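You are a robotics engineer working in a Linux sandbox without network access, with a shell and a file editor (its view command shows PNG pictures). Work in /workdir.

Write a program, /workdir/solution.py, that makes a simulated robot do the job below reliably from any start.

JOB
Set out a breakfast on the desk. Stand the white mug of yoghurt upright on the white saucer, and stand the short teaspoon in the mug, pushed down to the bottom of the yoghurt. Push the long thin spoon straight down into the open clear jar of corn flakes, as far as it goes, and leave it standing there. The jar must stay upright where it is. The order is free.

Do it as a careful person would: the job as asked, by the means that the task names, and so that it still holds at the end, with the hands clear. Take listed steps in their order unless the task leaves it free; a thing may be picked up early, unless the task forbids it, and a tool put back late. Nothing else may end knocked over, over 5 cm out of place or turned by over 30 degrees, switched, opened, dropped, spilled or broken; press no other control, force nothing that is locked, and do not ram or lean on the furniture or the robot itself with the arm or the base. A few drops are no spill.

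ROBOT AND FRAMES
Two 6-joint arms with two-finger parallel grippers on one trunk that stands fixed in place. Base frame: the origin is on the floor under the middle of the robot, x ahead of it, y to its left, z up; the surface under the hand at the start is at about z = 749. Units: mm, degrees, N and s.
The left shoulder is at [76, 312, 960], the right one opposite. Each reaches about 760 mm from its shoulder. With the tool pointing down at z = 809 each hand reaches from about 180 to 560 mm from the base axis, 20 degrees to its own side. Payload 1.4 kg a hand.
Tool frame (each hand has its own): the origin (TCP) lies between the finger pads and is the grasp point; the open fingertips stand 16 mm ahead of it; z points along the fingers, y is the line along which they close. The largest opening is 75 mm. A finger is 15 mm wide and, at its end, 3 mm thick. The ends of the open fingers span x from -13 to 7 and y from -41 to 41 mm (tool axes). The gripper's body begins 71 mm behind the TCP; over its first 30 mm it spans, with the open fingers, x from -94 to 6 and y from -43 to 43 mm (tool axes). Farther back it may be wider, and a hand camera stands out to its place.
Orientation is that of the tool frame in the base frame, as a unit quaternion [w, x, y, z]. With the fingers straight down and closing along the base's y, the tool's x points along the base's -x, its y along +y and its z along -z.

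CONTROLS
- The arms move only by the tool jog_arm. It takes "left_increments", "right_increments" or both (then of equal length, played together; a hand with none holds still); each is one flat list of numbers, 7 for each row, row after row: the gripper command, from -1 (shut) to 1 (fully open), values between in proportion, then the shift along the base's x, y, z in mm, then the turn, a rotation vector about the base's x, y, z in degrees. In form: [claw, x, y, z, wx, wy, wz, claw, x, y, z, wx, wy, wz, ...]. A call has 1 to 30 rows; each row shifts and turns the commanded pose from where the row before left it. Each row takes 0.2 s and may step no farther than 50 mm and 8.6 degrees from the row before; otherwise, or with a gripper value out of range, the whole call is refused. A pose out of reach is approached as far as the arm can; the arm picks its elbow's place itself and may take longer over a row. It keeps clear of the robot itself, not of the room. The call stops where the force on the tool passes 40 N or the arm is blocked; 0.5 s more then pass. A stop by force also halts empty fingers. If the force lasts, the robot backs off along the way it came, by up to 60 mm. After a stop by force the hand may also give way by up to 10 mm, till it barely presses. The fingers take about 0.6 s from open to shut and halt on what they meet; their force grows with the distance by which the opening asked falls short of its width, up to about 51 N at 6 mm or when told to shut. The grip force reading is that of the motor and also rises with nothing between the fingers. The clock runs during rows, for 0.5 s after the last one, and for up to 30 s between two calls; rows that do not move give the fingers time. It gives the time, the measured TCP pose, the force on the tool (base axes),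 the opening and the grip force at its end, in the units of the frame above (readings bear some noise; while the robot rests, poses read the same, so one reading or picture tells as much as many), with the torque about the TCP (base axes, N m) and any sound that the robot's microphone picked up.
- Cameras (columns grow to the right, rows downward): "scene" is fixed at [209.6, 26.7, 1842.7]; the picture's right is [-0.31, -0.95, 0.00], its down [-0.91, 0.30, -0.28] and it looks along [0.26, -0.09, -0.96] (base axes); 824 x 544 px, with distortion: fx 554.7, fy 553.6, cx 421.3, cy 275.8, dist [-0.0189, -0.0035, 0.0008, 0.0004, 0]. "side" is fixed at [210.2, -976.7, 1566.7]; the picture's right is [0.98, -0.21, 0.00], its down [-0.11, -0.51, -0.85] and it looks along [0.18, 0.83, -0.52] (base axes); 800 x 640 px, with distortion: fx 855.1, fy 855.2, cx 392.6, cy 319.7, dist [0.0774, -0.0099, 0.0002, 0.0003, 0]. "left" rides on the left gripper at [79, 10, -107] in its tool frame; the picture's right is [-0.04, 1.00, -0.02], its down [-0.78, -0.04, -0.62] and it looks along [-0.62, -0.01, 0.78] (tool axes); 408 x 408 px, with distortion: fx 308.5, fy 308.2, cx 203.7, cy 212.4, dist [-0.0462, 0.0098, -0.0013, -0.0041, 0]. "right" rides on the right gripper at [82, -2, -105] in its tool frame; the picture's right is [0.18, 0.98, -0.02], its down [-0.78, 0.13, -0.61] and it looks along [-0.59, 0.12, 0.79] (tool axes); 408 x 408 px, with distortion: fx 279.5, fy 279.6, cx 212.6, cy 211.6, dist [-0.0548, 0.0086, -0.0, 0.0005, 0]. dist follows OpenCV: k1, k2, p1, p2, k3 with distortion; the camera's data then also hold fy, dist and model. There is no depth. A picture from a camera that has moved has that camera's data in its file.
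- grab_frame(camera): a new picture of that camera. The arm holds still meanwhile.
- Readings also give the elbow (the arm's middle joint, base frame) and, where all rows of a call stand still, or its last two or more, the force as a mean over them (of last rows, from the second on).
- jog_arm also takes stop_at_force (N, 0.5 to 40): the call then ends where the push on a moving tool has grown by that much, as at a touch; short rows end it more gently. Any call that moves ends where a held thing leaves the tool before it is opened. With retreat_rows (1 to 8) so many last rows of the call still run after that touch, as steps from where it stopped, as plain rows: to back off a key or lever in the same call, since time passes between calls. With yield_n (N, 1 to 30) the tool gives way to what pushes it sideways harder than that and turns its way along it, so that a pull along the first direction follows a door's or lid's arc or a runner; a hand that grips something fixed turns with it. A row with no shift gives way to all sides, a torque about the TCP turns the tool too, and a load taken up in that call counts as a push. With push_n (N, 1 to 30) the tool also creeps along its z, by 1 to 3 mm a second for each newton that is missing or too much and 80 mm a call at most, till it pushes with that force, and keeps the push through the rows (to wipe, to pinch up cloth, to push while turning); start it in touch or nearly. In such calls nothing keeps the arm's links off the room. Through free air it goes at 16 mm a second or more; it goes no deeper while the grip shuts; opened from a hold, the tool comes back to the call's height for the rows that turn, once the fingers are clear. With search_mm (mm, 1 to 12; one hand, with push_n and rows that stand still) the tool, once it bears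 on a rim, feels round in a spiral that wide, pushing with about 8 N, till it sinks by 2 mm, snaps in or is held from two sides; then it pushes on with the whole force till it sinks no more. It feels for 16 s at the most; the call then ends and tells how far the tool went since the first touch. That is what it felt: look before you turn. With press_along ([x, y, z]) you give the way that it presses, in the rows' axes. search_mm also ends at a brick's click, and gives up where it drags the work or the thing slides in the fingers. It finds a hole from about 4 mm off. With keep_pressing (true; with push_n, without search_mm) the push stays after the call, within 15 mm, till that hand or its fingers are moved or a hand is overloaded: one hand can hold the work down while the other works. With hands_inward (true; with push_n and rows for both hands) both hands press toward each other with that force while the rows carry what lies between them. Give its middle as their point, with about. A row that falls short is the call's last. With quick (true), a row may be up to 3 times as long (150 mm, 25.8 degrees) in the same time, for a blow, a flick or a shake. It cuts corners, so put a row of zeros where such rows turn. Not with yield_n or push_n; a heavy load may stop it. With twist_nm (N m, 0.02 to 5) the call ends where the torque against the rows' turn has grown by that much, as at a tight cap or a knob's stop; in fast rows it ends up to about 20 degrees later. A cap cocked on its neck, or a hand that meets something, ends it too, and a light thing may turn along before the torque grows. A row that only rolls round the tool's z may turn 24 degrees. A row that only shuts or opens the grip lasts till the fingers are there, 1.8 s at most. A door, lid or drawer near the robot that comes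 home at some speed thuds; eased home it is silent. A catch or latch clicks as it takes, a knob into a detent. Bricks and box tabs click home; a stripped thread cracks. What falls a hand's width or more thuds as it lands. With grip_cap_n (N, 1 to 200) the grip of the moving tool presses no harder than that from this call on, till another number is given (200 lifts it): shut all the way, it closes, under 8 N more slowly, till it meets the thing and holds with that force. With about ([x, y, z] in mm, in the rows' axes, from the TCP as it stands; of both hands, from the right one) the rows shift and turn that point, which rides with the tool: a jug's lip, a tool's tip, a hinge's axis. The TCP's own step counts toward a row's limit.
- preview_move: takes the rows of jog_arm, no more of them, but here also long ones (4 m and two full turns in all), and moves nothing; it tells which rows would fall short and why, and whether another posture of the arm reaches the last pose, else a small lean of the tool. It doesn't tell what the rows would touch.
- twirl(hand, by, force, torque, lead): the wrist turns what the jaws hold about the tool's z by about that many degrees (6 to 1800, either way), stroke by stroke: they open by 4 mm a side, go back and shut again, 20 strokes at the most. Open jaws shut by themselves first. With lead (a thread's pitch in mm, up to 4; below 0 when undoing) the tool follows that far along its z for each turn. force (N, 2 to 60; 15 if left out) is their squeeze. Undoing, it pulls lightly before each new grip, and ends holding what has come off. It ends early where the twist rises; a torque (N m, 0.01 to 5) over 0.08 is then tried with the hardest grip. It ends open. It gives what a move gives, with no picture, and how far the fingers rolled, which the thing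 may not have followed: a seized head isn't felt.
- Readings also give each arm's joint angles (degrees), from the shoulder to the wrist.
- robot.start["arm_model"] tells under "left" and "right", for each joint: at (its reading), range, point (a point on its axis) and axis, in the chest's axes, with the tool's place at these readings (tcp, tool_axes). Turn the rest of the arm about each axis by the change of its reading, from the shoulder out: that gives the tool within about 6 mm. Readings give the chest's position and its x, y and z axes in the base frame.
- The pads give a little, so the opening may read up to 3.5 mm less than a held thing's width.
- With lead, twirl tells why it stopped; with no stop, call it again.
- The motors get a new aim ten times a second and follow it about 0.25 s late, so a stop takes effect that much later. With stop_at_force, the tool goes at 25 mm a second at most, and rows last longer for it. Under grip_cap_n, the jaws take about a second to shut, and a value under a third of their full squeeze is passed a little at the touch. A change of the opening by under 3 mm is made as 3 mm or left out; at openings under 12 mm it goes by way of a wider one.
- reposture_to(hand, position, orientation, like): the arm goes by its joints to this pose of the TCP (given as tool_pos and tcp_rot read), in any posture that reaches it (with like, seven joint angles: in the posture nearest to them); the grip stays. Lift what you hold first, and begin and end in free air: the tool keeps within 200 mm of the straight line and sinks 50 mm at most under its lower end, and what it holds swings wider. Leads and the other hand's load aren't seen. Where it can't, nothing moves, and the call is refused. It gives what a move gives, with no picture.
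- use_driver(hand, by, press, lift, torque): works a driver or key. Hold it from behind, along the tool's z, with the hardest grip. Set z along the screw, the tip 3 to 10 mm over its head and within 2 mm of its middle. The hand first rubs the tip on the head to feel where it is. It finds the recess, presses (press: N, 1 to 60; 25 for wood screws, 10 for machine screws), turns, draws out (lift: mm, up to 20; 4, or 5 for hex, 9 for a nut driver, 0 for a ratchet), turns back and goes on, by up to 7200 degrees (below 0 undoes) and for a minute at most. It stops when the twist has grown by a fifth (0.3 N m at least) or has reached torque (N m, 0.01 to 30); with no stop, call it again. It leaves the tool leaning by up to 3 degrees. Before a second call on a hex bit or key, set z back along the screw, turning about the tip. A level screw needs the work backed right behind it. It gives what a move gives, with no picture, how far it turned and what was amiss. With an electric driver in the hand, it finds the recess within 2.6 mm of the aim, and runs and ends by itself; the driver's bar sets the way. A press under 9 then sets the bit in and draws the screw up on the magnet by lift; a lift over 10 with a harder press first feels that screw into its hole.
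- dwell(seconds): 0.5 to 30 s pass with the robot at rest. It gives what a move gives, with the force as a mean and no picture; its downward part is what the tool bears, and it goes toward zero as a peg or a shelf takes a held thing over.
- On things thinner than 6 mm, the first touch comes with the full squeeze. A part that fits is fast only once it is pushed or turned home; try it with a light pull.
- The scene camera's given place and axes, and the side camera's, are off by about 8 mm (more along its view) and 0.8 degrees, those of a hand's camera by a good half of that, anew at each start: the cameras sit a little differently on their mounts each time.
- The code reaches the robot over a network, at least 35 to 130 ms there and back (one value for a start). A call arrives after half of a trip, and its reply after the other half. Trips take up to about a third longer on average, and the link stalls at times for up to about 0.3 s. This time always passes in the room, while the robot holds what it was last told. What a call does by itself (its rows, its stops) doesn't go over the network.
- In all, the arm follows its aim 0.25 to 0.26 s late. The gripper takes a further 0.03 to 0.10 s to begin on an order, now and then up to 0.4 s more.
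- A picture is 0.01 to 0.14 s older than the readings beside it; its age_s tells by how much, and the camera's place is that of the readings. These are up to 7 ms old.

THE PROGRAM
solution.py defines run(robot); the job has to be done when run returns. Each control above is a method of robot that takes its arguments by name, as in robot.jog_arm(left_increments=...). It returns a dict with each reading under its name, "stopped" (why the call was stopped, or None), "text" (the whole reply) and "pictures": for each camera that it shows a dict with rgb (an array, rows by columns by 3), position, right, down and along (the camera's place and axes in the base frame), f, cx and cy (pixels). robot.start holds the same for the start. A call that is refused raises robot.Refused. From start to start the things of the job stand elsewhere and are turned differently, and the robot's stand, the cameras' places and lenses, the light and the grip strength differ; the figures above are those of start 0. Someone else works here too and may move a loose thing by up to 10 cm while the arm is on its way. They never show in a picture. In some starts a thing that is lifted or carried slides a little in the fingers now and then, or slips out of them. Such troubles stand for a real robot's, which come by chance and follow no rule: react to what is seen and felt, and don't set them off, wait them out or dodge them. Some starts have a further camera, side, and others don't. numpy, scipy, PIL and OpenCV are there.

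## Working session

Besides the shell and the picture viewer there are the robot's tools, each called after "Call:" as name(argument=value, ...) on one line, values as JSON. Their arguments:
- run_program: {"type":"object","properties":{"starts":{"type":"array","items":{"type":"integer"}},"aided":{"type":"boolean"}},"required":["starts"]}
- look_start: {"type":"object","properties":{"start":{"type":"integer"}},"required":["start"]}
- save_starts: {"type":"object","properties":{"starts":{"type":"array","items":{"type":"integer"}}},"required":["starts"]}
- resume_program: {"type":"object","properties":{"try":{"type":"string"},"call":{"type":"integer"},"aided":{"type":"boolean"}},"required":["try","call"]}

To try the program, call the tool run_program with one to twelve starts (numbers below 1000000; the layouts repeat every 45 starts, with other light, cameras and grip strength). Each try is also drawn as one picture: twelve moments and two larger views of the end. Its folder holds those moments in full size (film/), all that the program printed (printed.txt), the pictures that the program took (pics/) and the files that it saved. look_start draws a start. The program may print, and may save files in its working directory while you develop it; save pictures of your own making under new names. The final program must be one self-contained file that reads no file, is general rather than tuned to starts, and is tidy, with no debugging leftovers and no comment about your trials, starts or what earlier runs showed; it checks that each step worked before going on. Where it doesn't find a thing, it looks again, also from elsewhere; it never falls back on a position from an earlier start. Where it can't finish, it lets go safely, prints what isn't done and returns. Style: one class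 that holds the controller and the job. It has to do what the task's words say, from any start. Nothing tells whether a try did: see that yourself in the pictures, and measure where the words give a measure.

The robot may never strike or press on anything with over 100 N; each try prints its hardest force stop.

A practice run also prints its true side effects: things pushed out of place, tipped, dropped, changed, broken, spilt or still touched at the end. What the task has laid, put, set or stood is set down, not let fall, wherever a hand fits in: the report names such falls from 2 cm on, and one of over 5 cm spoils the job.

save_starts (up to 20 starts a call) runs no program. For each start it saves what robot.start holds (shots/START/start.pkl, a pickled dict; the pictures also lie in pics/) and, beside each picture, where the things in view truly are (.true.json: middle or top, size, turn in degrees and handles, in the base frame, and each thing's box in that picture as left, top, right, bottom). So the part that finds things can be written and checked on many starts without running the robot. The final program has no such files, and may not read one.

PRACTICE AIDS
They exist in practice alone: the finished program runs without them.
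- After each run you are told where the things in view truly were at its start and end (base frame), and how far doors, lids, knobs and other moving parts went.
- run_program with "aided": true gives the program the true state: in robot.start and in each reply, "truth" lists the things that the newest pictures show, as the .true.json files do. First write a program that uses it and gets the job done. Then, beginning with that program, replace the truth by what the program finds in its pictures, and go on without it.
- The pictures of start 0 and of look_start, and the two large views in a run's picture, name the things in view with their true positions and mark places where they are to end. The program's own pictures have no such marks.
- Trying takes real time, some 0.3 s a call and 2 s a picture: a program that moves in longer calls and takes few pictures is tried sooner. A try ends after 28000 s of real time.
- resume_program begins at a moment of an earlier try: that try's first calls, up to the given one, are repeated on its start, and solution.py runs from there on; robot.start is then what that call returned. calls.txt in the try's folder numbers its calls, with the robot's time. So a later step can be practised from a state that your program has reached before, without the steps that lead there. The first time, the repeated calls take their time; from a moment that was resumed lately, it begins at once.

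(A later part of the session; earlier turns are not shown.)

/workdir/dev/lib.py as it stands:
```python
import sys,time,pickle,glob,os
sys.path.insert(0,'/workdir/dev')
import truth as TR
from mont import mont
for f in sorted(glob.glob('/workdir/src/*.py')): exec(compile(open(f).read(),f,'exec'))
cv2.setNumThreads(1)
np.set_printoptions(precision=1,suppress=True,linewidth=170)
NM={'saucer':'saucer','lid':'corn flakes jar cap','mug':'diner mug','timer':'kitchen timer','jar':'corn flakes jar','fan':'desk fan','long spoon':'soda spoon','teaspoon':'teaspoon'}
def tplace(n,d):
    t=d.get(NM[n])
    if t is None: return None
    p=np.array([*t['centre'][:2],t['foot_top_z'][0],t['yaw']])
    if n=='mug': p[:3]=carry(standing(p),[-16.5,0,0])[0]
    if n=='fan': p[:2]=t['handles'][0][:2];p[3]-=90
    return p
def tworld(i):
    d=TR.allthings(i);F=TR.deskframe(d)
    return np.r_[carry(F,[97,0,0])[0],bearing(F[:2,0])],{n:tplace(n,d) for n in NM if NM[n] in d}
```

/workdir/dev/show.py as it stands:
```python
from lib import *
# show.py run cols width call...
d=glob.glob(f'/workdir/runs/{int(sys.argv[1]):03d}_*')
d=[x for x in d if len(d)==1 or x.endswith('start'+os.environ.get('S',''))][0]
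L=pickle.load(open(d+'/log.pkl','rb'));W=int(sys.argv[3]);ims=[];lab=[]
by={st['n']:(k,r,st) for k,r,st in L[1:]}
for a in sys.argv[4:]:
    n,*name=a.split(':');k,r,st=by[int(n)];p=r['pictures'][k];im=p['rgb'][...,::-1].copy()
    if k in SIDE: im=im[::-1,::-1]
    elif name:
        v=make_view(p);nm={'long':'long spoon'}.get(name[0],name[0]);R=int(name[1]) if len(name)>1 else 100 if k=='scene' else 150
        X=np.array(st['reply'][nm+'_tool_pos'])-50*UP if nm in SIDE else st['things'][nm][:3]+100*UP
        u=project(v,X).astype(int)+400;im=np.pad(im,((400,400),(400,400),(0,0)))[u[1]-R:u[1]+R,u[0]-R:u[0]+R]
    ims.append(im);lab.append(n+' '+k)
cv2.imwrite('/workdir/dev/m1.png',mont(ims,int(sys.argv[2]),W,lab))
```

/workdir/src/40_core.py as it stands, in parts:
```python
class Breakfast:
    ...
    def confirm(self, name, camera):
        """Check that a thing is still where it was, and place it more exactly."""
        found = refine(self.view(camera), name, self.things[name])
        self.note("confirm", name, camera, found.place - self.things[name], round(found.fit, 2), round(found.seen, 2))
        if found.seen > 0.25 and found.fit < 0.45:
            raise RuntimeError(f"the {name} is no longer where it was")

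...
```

View /workdir/dev/m1.png

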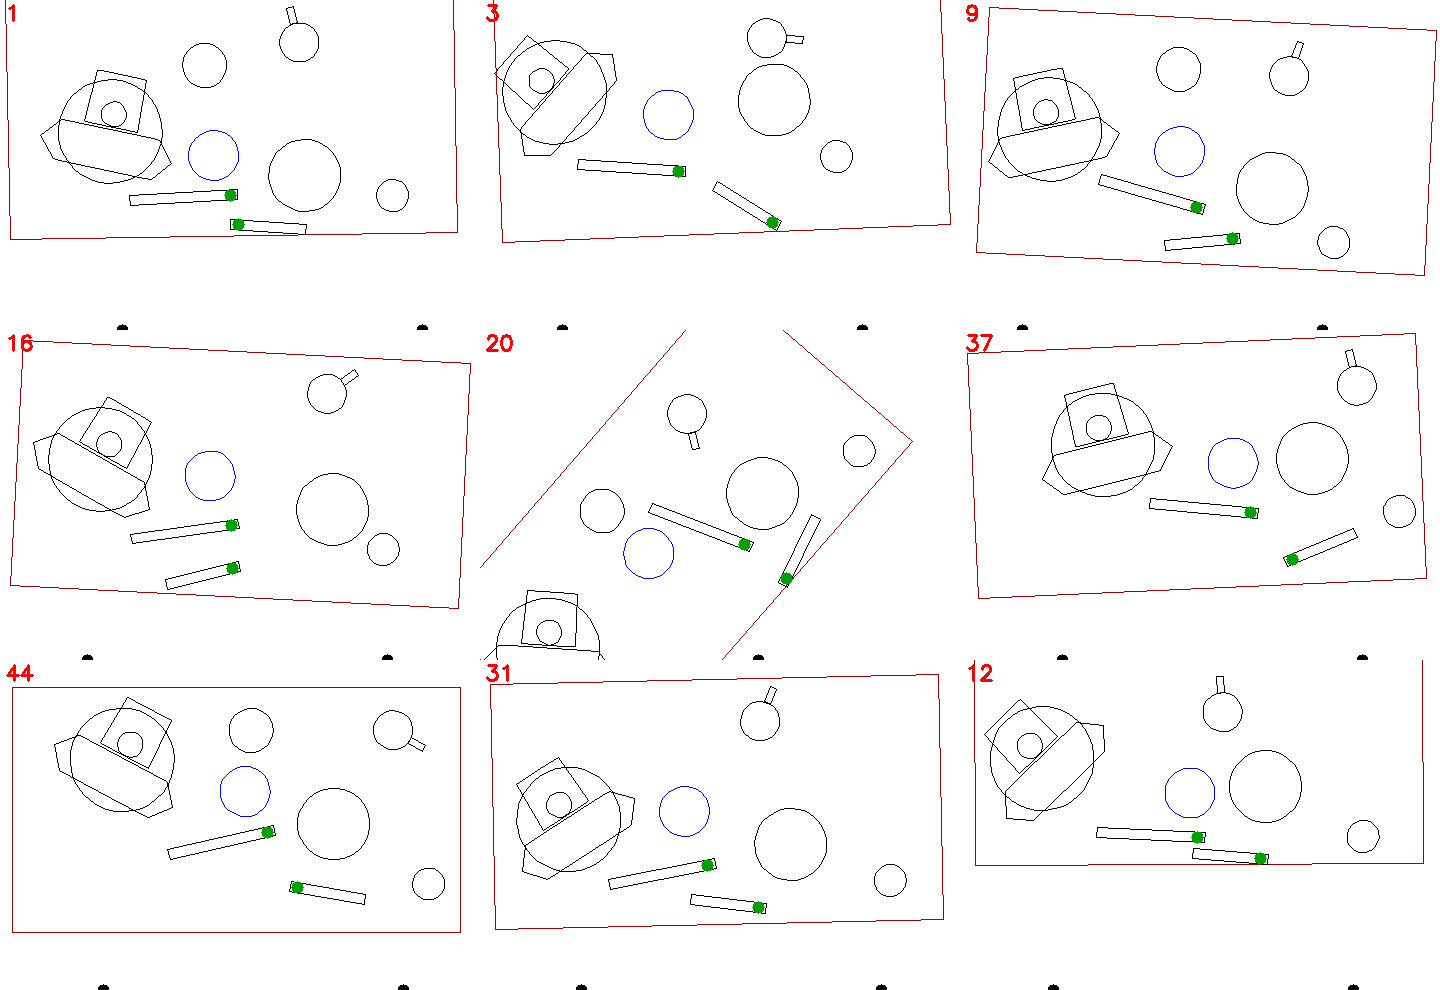

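```bash
cd /workdir && sed -i 's/k,r,st=by\[int(n)\]/n=str(min(by,key=lambda m:abs(m-int(n)-.1)));k,r,st=by[int(n)]/' dev/show.py && rm dev/m1.png && python3 dev/show.py 9 4 340 30 39 49 51:jar 50:jar 71 72:jar 76 80 82:jar:60 109:mug 110
```

```text
(no output)
```

View /workdir/dev/m1.png

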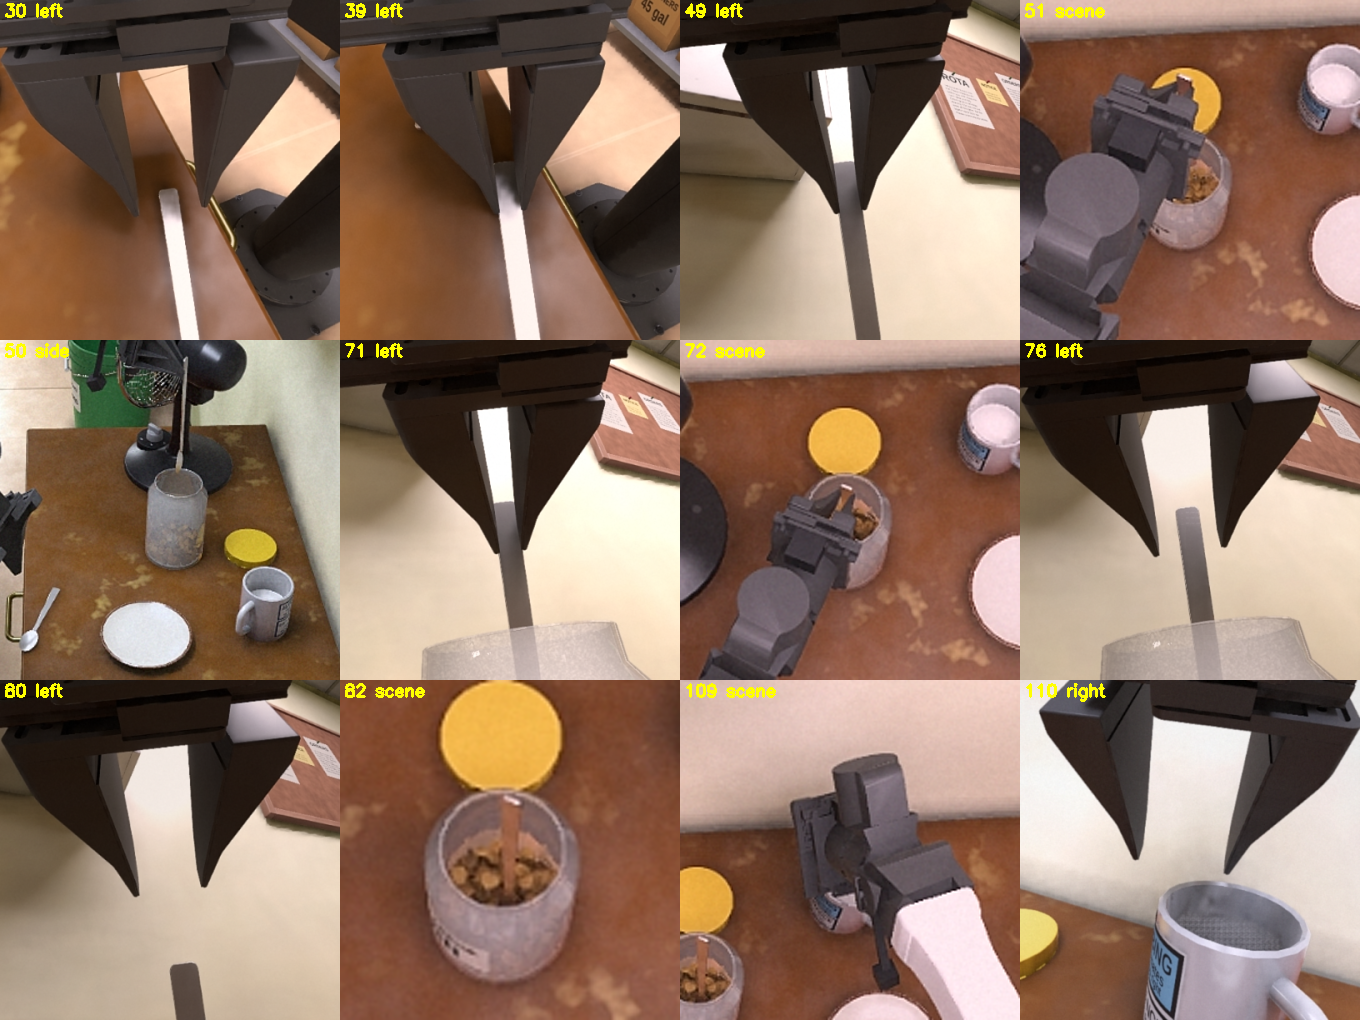

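```bash
cd /workdir && sed -i 's/        if found.seen > 0.25 and found.fit < 0.45:/        if found.seen > 0.25 and found.fit < 0.45 and name != "mug":/' src/40_core.py && cat src/*.py dev/tail.py > solution.py
```

```text
(no output)
```

Call:
run_program(starts=[2,13], aided=true)

```text
start 2: the program ran to its end; ended at 231 s after 124 calls; force stops 0; side effects: none; picture: runs/010_start2/film.png
truly, at the start (base frame, mm): diner mug middle [659.0, -238.0, 804.0], turned -142.0 degrees; saucer middle [482.0, -241.0, 768.0], turned 0.0 degrees; teaspoon middle [321.0, -176.0, 759.0], turned -116.0 degrees; soda spoon middle [361.0, 38.0, 759.0], turned 70.0 degrees; corn flakes jar middle [566.0, -34.0, 832.0], turned -168.0 degrees; dial middle [416.0, -411.0, 805.0], turned to 0.0 degrees (shut 0.0, open 355.0); kitchen timer middle [416.0, -411.0, 774.0], turned -64.0 degrees; desk fan speed dial middle [582.0, 259.0, 804.0], turned to 0.0 degrees (shut 0.0, open 120.0); desk fan middle [624.0, 202.0, 956.0], turned -144.0 degrees; desk fan vanes middle [599.0, 236.0, 1022.0], turned to 0.0 degrees (shut 0.0, open 180.0); desk drawer middle [449.0, -85.0, 649.0], slid to 0.0 (shut 0.0, open 300.0); corn flakes jar cap middle [697.0, -53.0, 765.0], turned -158.0 degrees
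truly, at the end (base frame, mm): diner mug middle [649.0, -218.0, 804.0], turned -141.0 degrees; saucer middle [482.0, -241.0, 768.0], turned 0.0 degrees; teaspoon middle [321.0, -176.0, 759.0], turned -116.0 degrees; soda spoon middle [575.0, -40.0, 869.0], turned 154.0 degrees; corn flakes jar middle [566.0, -34.0, 832.0], turned -168.0 degrees; corn flakes jar cap middle [697.0, -53.0, 765.0], turned -158.0 degrees; desk fan vanes middle [599.0, 236.0, 1022.0], turned to 0.0 degrees (shut 0.0, open 180.0); dial middle [416.0, -411.0, 805.0], turned to 0.0 degrees (shut 0.0, open 355.0); kitchen timer middle [416.0, -411.0, 774.0], turned -64.0 degrees; desk drawer middle [449.0, -85.0, 649.0], slid to 0.0 (shut 0.0, open 300.0); desk fan speed dial middle [582.0, 259.0, 804.0], turned to 0.0 degrees (shut 0.0, open 120.0); desk fan middle [624.0, 202.0, 956.0], turned -144.0 degrees
truly, parts that move: dial turns from 0 (shut) to 355 (open) degrees: 0 at the start, 0 to 0 on the way, 0 at the end; desk fan speed dial turns from 0 (shut) to 120 (open) degrees: 0 at the start, 0 to 0 on the way, 0 at the end; desk fan vanes turns from 0 (shut) to 180 (open) degrees: 0 at the start, 0 to 0 on the way, 0 at the end; desk drawer slides from 0 (shut) to 300 (open) mm: 0 at the start, 0 to 0 on the way, 0 at the end; first aid cabinet door turns from 0 (shut) to 105 (open) degrees: 0 at the start, 0 to 0 on the way, 0 at the end; permit file drawer slides from 0 (shut) to 360 (open) mm: 0 at the start, 0 to 0 on the way, 0 at the end
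CRASH

start 13: the program ran to its end; ended at 171 s after 103 calls; force stops 0; side effects: none; picture: runs/010_start13/film.png
truly, at the start (base frame, mm): diner mug middle [746.0, -180.0, 791.0], turned -106.0 degrees; saucer middle [556.0, -185.0, 755.0], turned 87.0 degrees; teaspoon middle [397.0, -217.0, 746.0], turned -80.0 degrees; soda spoon middle [421.0, 28.0, 746.0], turned 111.0 degrees; corn flakes jar middle [600.0, 0.0, 819.0], turned 46.0 degrees; dial middle [478.0, -299.0, 792.0], turned to 0.0 degrees (shut 0.0, open 355.0); kitchen timer middle [478.0, -299.0, 761.0], turned -127.0 degrees; desk fan speed dial middle [520.0, 244.0, 791.0], turned to 0.0 degrees (shut 0.0, open 120.0); desk fan vanes middle [546.0, 258.0, 1009.0], turned to 0.0 degrees (shut 0.0, open 180.0); desk fan middle [583.0, 277.0, 943.0], turned -62.0 degrees; desk drawer middle [489.0, -6.0, 636.0], slid to 0.0 (shut 0.0, open 300.0); permit file drawer middle [525.0, -705.0, 786.0], slid to 0.0 (shut 0.0, open 360.0)
truly, at the end (base frame, mm): diner mug middle [694.0, -191.0, 791.0], turned -119.0 degrees; saucer middle [556.0, -185.0, 755.0], turned 87.0 degrees; teaspoon middle [397.0, -217.0, 746.0], turned -80.0 degrees; soda spoon middle [607.0, 1.0, 856.0], turned -169.0 degrees; corn flakes jar middle [600.0, 0.0, 819.0], turned 46.0 degrees; corn flakes jar cap middle [750.0, 40.0, 752.0], turned -131.0 degrees; desk fan vanes middle [546.0, 258.0, 1009.0], turned to 0.0 degrees (shut 0.0, open 180.0); dial middle [478.0, -299.0, 792.0], turned to 0.0 degrees (shut 0.0, open 355.0); kitchen timer middle [478.0, -299.0, 761.0], turned -127.0 degrees; desk fan middle [583.0, 277.0, 943.0], turned -62.0 degrees; desk fan speed dial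 middle [520.0, 244.0, 791.0], turned to 0.0 degrees (shut 0.0, open 120.0); desk drawer middle [489.0, -6.0, 636.0], slid to 0.0 (shut 0.0, open 300.0)
truly, parts that move: dial turns from 0 (shut) to 355 (open) degrees: 0 at the start, 0 to 0 on the way, 0 at the end; desk fan speed dial turns from 0 (shut) to 120 (open) degrees: 0 at the start, 0 to 0 on the way, 0 at the end; desk fan vanes turns from 0 (shut) to 180 (open) degrees: 0 at the start, 0 to 0 on the way, 0 at the end; desk drawer slides from 0 (shut) to 300 (open) mm: 0 at the start, 0 to 0 on the way, 0 at the end; permit file drawer slides from 0 (shut) to 360 (open) mm: 0 at the start, 0 to 0 on the way, 0 at the end; first aid cabinet door turns from 0 (shut) to 105 (open) degrees: 0 at the start, 0 to 0 on the way, 0 at the end
CRASH
```

```bash
cd /workdir; sed -n '/plan mug/,$p' runs/010_start13/log.txt | cut -c1-190 | sed 's/  */ /g' | grep -v "truth s"
```

```text
[81 136s] plan mug right 22.67 13.07 [-0.6 0.7 -0.5] [25.2 22.8 90.5]
[85 151s] step [ -6.2 -2.5 -24.4] [ 0.1 2.3 -0. ] z 106.1 [-10.8, -0.8, 0.0] 46.0
[86 152s] step [ 1.3 -0.6 2. ] [-0.3 -0.3 0.1] z 132.5 [8.8, 1.0, -1.8] 46.0
[87 153s] step [-2.1 0.6 -2.5] [-0.3 0.3 0.3] z 128.0 [10.8, 0.3, -0.7] 46.0
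[88 154s] step [0.8 1. 5.5] [-0.1 -0.8 0.2] z 136.0 [-4.4, -0.4, -1.5] 46.0
[89 154s] confirm mug scene [-0.9 1.3 0. 0. ] 0.89 0.6
[90 154s] confirm mug right [ 3.1 -11.2 0. 0. ] 0.05 0.44
[91 156s] step [ 3.2 0.9 16.7] [ 0.1 -1.4 -0.1] z 131.2 [-13.4, -1.5, 0.4] 46.0
[92 157s] step [ 0.4 -0.8 1. ] [-0. 0.2 -0.2] z 103.5 [-2.1, -0.3, 1.4] 46.0
[93 158s] step [ 1.4 -0.8 0. ] [-0. 0.1 -0.2] z 90.5 [4.0, 1.0, 0.5] 46.0
[95 160s] shut 11.5 51.8
[97 161s] step [ 1. -1.1 -13.1] [-0.2 -0.4 -0. ] z 92.4 [8.7, 0.7, -2.2] 11.5
[98 163s] step [-10.6 -1.5 -26.6] [-0.7 3.8 -0.2] z 93.9 [-1.7, 0.4, -4.6] 11.5
[99 164s] step [-12.6 -4.7 -22.5] [-1. 5.2 -0.5] z 108.0 [-14.7, -1.8, -4.2] 11.5
[100 164s] truth right [730.0, -185.0, 808.0] -114.0 4 [758.0, 859.0] model [ 741. -149.8 806.4]
[102 169s] step [-1.1 0.8 -8.1] [-0.2 1. 0.3] z 103.6 [9.1, 1.0, -6.3] 11.5
[103 171s] Traceback (most recent call last):
 File "solution.py", line 1194, in run
 try: B.run()
 ~~~~~^^
 File "solution.py", line 1164, in run
 self.deliver(plan)
 ~~~~~~~~~~~~^^^^^^
 File "solution.py", line 1113, in deliver
 self.step(hand, pose(part * turn_between(start, end), start[:3, 3] + part * (end - start)[:3, 3]) @ shifted(start, -start[:3, 3]))
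 ~~~~~~~~~^^^^^^^^^^^^^^^^^^^^^^^^^^^^^^^^^^^^^^^^^^^^^^^^^^^^^^^^^^^^^^^^^^^^^^^^^^^^^^^^^^^^^^^^^^^^^^^^^^^^^^^^^^^^^^^^^^^^^^^^^
 File "solution.py", line 1054, in step
 self.jog(hand, self.aim[hand] + lack, pace)
 ~~~~~~~~^^^^^^^^^^^^^^^^^^^^^^^^^^^^^^^^^^^
 File "solution.py", line 1036, in jog
 raise RuntimeError(self.reply["stopped"])
RuntimeError: stopped in row 5 (right hand): the held thing left the tool; the commanded pose is now the measured one
```

```bash
cd /workdir && wc -l src/*.py dev/*.py && cat src/00_head.py src/10_kin.py
```

```text
  136 src/00_head.py
   74 src/10_kin.py
  198 src/20_vis.py
  143 src/25_scene.py
  112 src/27_reg.py
  156 src/30_plan.py
  346 src/40_core.py
   25 dev/c1.py
   35 dev/c2.py
   33 dev/exp1.py
   14 dev/exp2.py
   23 dev/exp3.py
   30 dev/fake.py
   34 dev/kin.py
   18 dev/lib.py
   19 dev/mont.py
   57 dev/reg0.py
   15 dev/show.py
   30 dev/t1.py
   34 dev/t10.py
   12 dev/t11.py
   22 dev/t12.py
    9 dev/t2.py
   17 dev/t3.py
   52 dev/t4.py
   16 dev/t5.py
   19 dev/t6.py
   13 dev/t7.py
   32 dev/t8.py
   29 dev/t9.py
   31 dev/tail.py
   43 dev/truth.py
 1827 total
"""Set out a breakfast: mug on the saucer, teaspoon in the mug, long spoon in the jar.

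The scene camera maps the desk. Each hand picture is registered to that map by the pattern of
the desk top, which tells where the hand truly is. Grasps and paths are searched against a
model of the arms and of what stands on the desk. Units: mm, degrees, N, s.
"""
from copy import deepcopy
from functools import partial
from itertools import product
from types import SimpleNamespace

import cv2
import numpy as np
from scipy.optimize import least_squares
from scipy.sparse.csgraph import dijkstra
from scipy.spatial.transform import Rotation

# The arms.
SIDE = {"left": 1, "right": -1}
SHOULDER_Z = 959.9
LINKS = ((20, 0, 0), (0, 0, 264), (-60, 0, 245), (0, 0, 74), (0, 0, 0))
JOINT_AXES = (2, 1, 1, 1, 0, 2)
WRIST_TO_TCP = np.array([44.0, 0.0, 166.3])
JOINT_MIN = np.array([-140.0, -60, 28, -85, -85, -115])
JOINT_MAX = np.array([140.0, 115, 165, 86, 85, 115])
JOINT_SCALE = np.array([20.0, 20, 25, 35, 35, 45])
JOINT_SPARE = np.array([5.0, 4, 15, 3.5, 4, 4])
FOLDS = ((-30, 112, 62), (-42, 120, 62))
HAND_OUTLINE = ((-35, 0, -55, 75), (80, 0, -117, 35))
FULL_OPEN = 75.0
FINGER_CORNERS = np.array([[-13.0, 0, 16], [7, 0, 16]])

# The things, at their nominal sizes.
DESK_HALF = np.array([245.0, 448.0])
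MUG_RADIUS, MUG_HEIGHT = 39.0, 94.0
JAR_RADIUS, JAR_HEIGHT = 50.0, 150.0
SAUCER_RADIUS, SAUCER_HEIGHT = 72.0, 21.0
SPOON_LENGTH = {"long spoon": 216.0, "teaspoon": 151.0}
ROUND_THINGS = {"saucer": (SAUCER_RADIUS, SAUCER_HEIGHT), "lid": (44.0, 16.0),
                "mug": (MUG_RADIUS, MUG_HEIGHT), "timer": (32.0, 62.0),
                "jar": (JAR_RADIUS, JAR_HEIGHT), "fan": (104.0, 58.0)}
GOALS = {"long spoon": "jar", "mug": "saucer", "teaspoon": "mug"}
FLOORS = {"jar": 7.0, "saucer": 12.0, "mug": 7.0}
FAN_HUB, FAN_RADIUS = 265.0, 138.0
FAN_YAWS = np.arange(-180.0, 180.0, 6.0)

# Grasps: the opening on the way down, the height to begin from, the least and the ample room.
OPENINGS = {"long spoon": 32.0, "teaspoon": 32.0, "mug": 46.0}
HOVER = 40.0
LEAST_ROOM, AMPLE_ROOM = 8.0, 30.0

# How deep the fingers reach below the mug's rim, by the tool's lean from straight down.
RIM_DEPTHS = {0: 18, 20: 19, 40: 20, 50: 20, 57: 19, 63: 17, 69: 14, 75: 11}

# How far off the scene camera, the desk's height and each arm may be before they are calibrated.
DESK_HEIGHT = 749.0
SCENE_DOUBT = np.array([0.8, 0.8, 0.8, 8, 8, 14, 8])
ARM_DOUBT = np.array([0.7, 1, 0.3, 4, 4, 4, 1, 1, 1.2, 1.5, 2, 4, 0.6, 0.6, 0.6, 1.5, 1, 2])

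# Channels of a picture, as weights on the logarithms of red, green and blue.
PALE, WHITE, YELLOW, LIGHT = range(4)
CHANNELS = np.array([[-1, 1, 0], [-0.5, 0, 1], [0, 1, -1], [0, 1, 0]], np.float32)

UP = np.array([0.0, 0.0, 1.0])


def pose(rotation=(0, 0, 0), shift=(0, 0, 0)):
    """A 4 x 4 pose from a rotation vector and a shift."""
    out = np.eye(4)
    out[:3, :3] = cv2.Rodrigues(np.radians(np.array(rotation, float)))[0]
    out[:3, 3] = shift
    return out


def hinge(axis, angles, shift=(0, 0, 0)):
    """Poses turned about the x, y or z axis (0, 1, 2), one for each angle."""
    angles = np.radians(angles)
    out = np.tile(np.eye(4), np.shape(angles) + (1, 1))
    i, j = (axis + 1) % 3, (axis + 2) % 3
    out[..., i, i] = out[..., j, j] = np.cos(angles)
    out[..., j, i] = np.sin(angles)
    out[..., i, j] = -np.sin(angles)
    out[..., :3, 3] = shift
    return out


def standing(places):
    """The poses of upright things from their places (x, y, z, yaw)."""
    places = np.asarray(places, float)
    return hinge(2, places[..., 3], places[..., :3])


def shifted(frame, shift):
    return pose(shift=shift) @ frame


def inverse(frame):
    return np.linalg.inv(frame)


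def carry(frames, points):
    """Points given in one or many frames, expressed in the frames' parent."""
    points = np.atleast_2d(points)
    return points @ np.swapaxes(frames[..., :3, :3], -1, -2) + frames[..., None, :3, 3]


def turn_between(start, end):
    return np.degrees(Rotation.from_matrix(end[:3, :3] @ start[:3, :3].T).as_rotvec())


def length(vectors):
    return np.linalg.norm(vectors, axis=-1)


def bearing(vectors):
    vectors = np.asarray(vectors)
    return np.degrees(np.arctan2(vectors[..., 1], vectors[..., 0]))


def wrapped(angles):
    return (angles + 180) % 360 - 180


def ring(radius, height, first=-180, last=170, count=36):
    angles = np.radians(np.linspace(first, last, count))
    return np.c_[radius * np.cos(angles), radius * np.sin(angles), np.full(count, height)]


def lattice(*axes):
    return np.stack(np.meshgrid(*axes, indexing="ij"), -1).reshape(-1, len(axes)).astype(float)


def chain(start, end, count):
    return np.linspace(start, end, count)



def arm_model(hand, errors):
    """An arm with given errors of its base, its joint readings and its tool."""
    shoulder = np.array([60.0, 300.0 * SIDE[hand], SHOULDER_Z])
    return SimpleNamespace(base=pose(errors[:3], shoulder + errors[3:6]), offsets=errors[6:12],
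                           tool=pose(errors[12:15], WRIST_TO_TCP + errors[15:]))


def link_frames(arm, joints):
    """The frames of an arm's six links at these joint readings; the last is the tool frame."""
    frames, frame = [], arm.base
    for k, offset in enumerate(((0, 0, 0),) + LINKS):
        frame = frame @ hinge(JOINT_AXES[k], joints[..., k] + arm.offsets[k], offset)
        frames.append(frame)
    frames[-1] = frame @ arm.tool
    return frames


def tool_pose(arm, joints):
    return link_frames(arm, joints)[-1]


def joints_for(arm, tools):
    """The elbow-up joint readings for tool poses; out of reach, the elbow is beyond its limit."""
    wrists = inverse(arm.base) @ tools @ inverse(arm.tool)
    swing = bearing(wrists[..., :2, 3])
    local = hinge(2, -swing) @ wrists
    yaw = -np.degrees(np.arcsin(np.clip(local[..., 1, 2], -1, 1)))
    pitch = np.arctan2(local[..., 0, 2], local[..., 2, 2]) % (2 * np.pi)
    roll = bearing((hinge(0, -yaw) @ hinge(1, -np.degrees(pitch)) @ local)[..., :2, 0])
    out = local[..., 0, 3] - LINKS[0][0] - LINKS[3][2] * np.sin(pitch)
    up = local[..., 2, 3] - LINKS[3][2] * np.cos(pitch)
    upper, fore = length(LINKS[1]), length(LINKS[2])
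    cosine = (out ** 2 + up ** 2 - upper ** 2 - fore ** 2) / (2 * upper * fore)
    bend = np.arccos(np.clip(cosine, -1, 1))
    shoulder = np.arctan2(out, up) - np.arctan2(fore * np.sin(bend), upper + fore * np.cos(bend))
    elbow = bend - np.arctan2(LINKS[2][0], LINKS[2][2])
    lifts = np.degrees([shoulder, elbow, pitch - shoulder - elbow])
    return np.stack([swing, *lifts, yaw, roll], -1) - arm.offsets


def joint_room(joints):
    """Degrees left to the nearest joint limit; negative where a posture is impossible."""
    return np.minimum(joints - JOINT_MIN, JOINT_MAX - joints).min(-1)


def finger_balls(opening):
    """Balls (x, y, z, radius) that fill the two fingers, in the tool frame."""
    finger = np.vstack([chain((4, 2, 13, 3), (-8, 2, 13, 3), 3),
                        chain((3, 3, 5, 4), (-14, 3, 5, 4), 3),
                        chain((2, 4, -5, 5), (-22, 4, -5, 5), 4),
                        chain((-1, 7, -18, 8), (-31, 6, -20, 7), 4),
                        chain((-4, 10, -34, 11), (-45, 9, -38, 10), 3),
                        chain((-7, 13, -54, 15), (-72, 11, -58, 14), 4)])
    finger[:, 1] += opening / 2
    return np.vstack([finger, finger * [1, -1, 1, 1]])


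def arm_balls(arm, joints, tips):
    """Balls that fill the arm, the hand with its camera, and the tips given in the tool frame."""
    links = ([(0, 0, -15, 48)],
             np.vstack([chain((0, 0, 0, 45), (0, 0, 210, 42), 5), [(0, 0, 264, 55)]]),
             np.vstack([[(-45, 0, 35, 52)], chain((-60, 0, 85, 42), (-60, 0, 205, 34), 4)]),
             [(0, 0, 0, 42), (-35, 0, 40, 34), (-68, 0, 74, 42)],
             chain((0, 0, -15, 34), (0, 0, 60, 33), 4),
             np.vstack([lattice([-10, -44, -78], [-26, 0, 26], [-82], [19]), [(90, 0, -117, 26)],
                        chain((0, 0, -126, 11), (68, 0, -120, 13), 5)]),
             tips)
    frames, placed = link_frames(arm, joints), []
    for frame, balls in zip(frames + frames[-1:], map(np.array, links)):
        centres = carry(frame, balls[:, :3])
        placed.append(np.concatenate([centres, 0 * centres[..., :1] + balls[:, 3:]], -1))
    return np.concatenate(placed[:5], -2), placed[5], placed[6]
```

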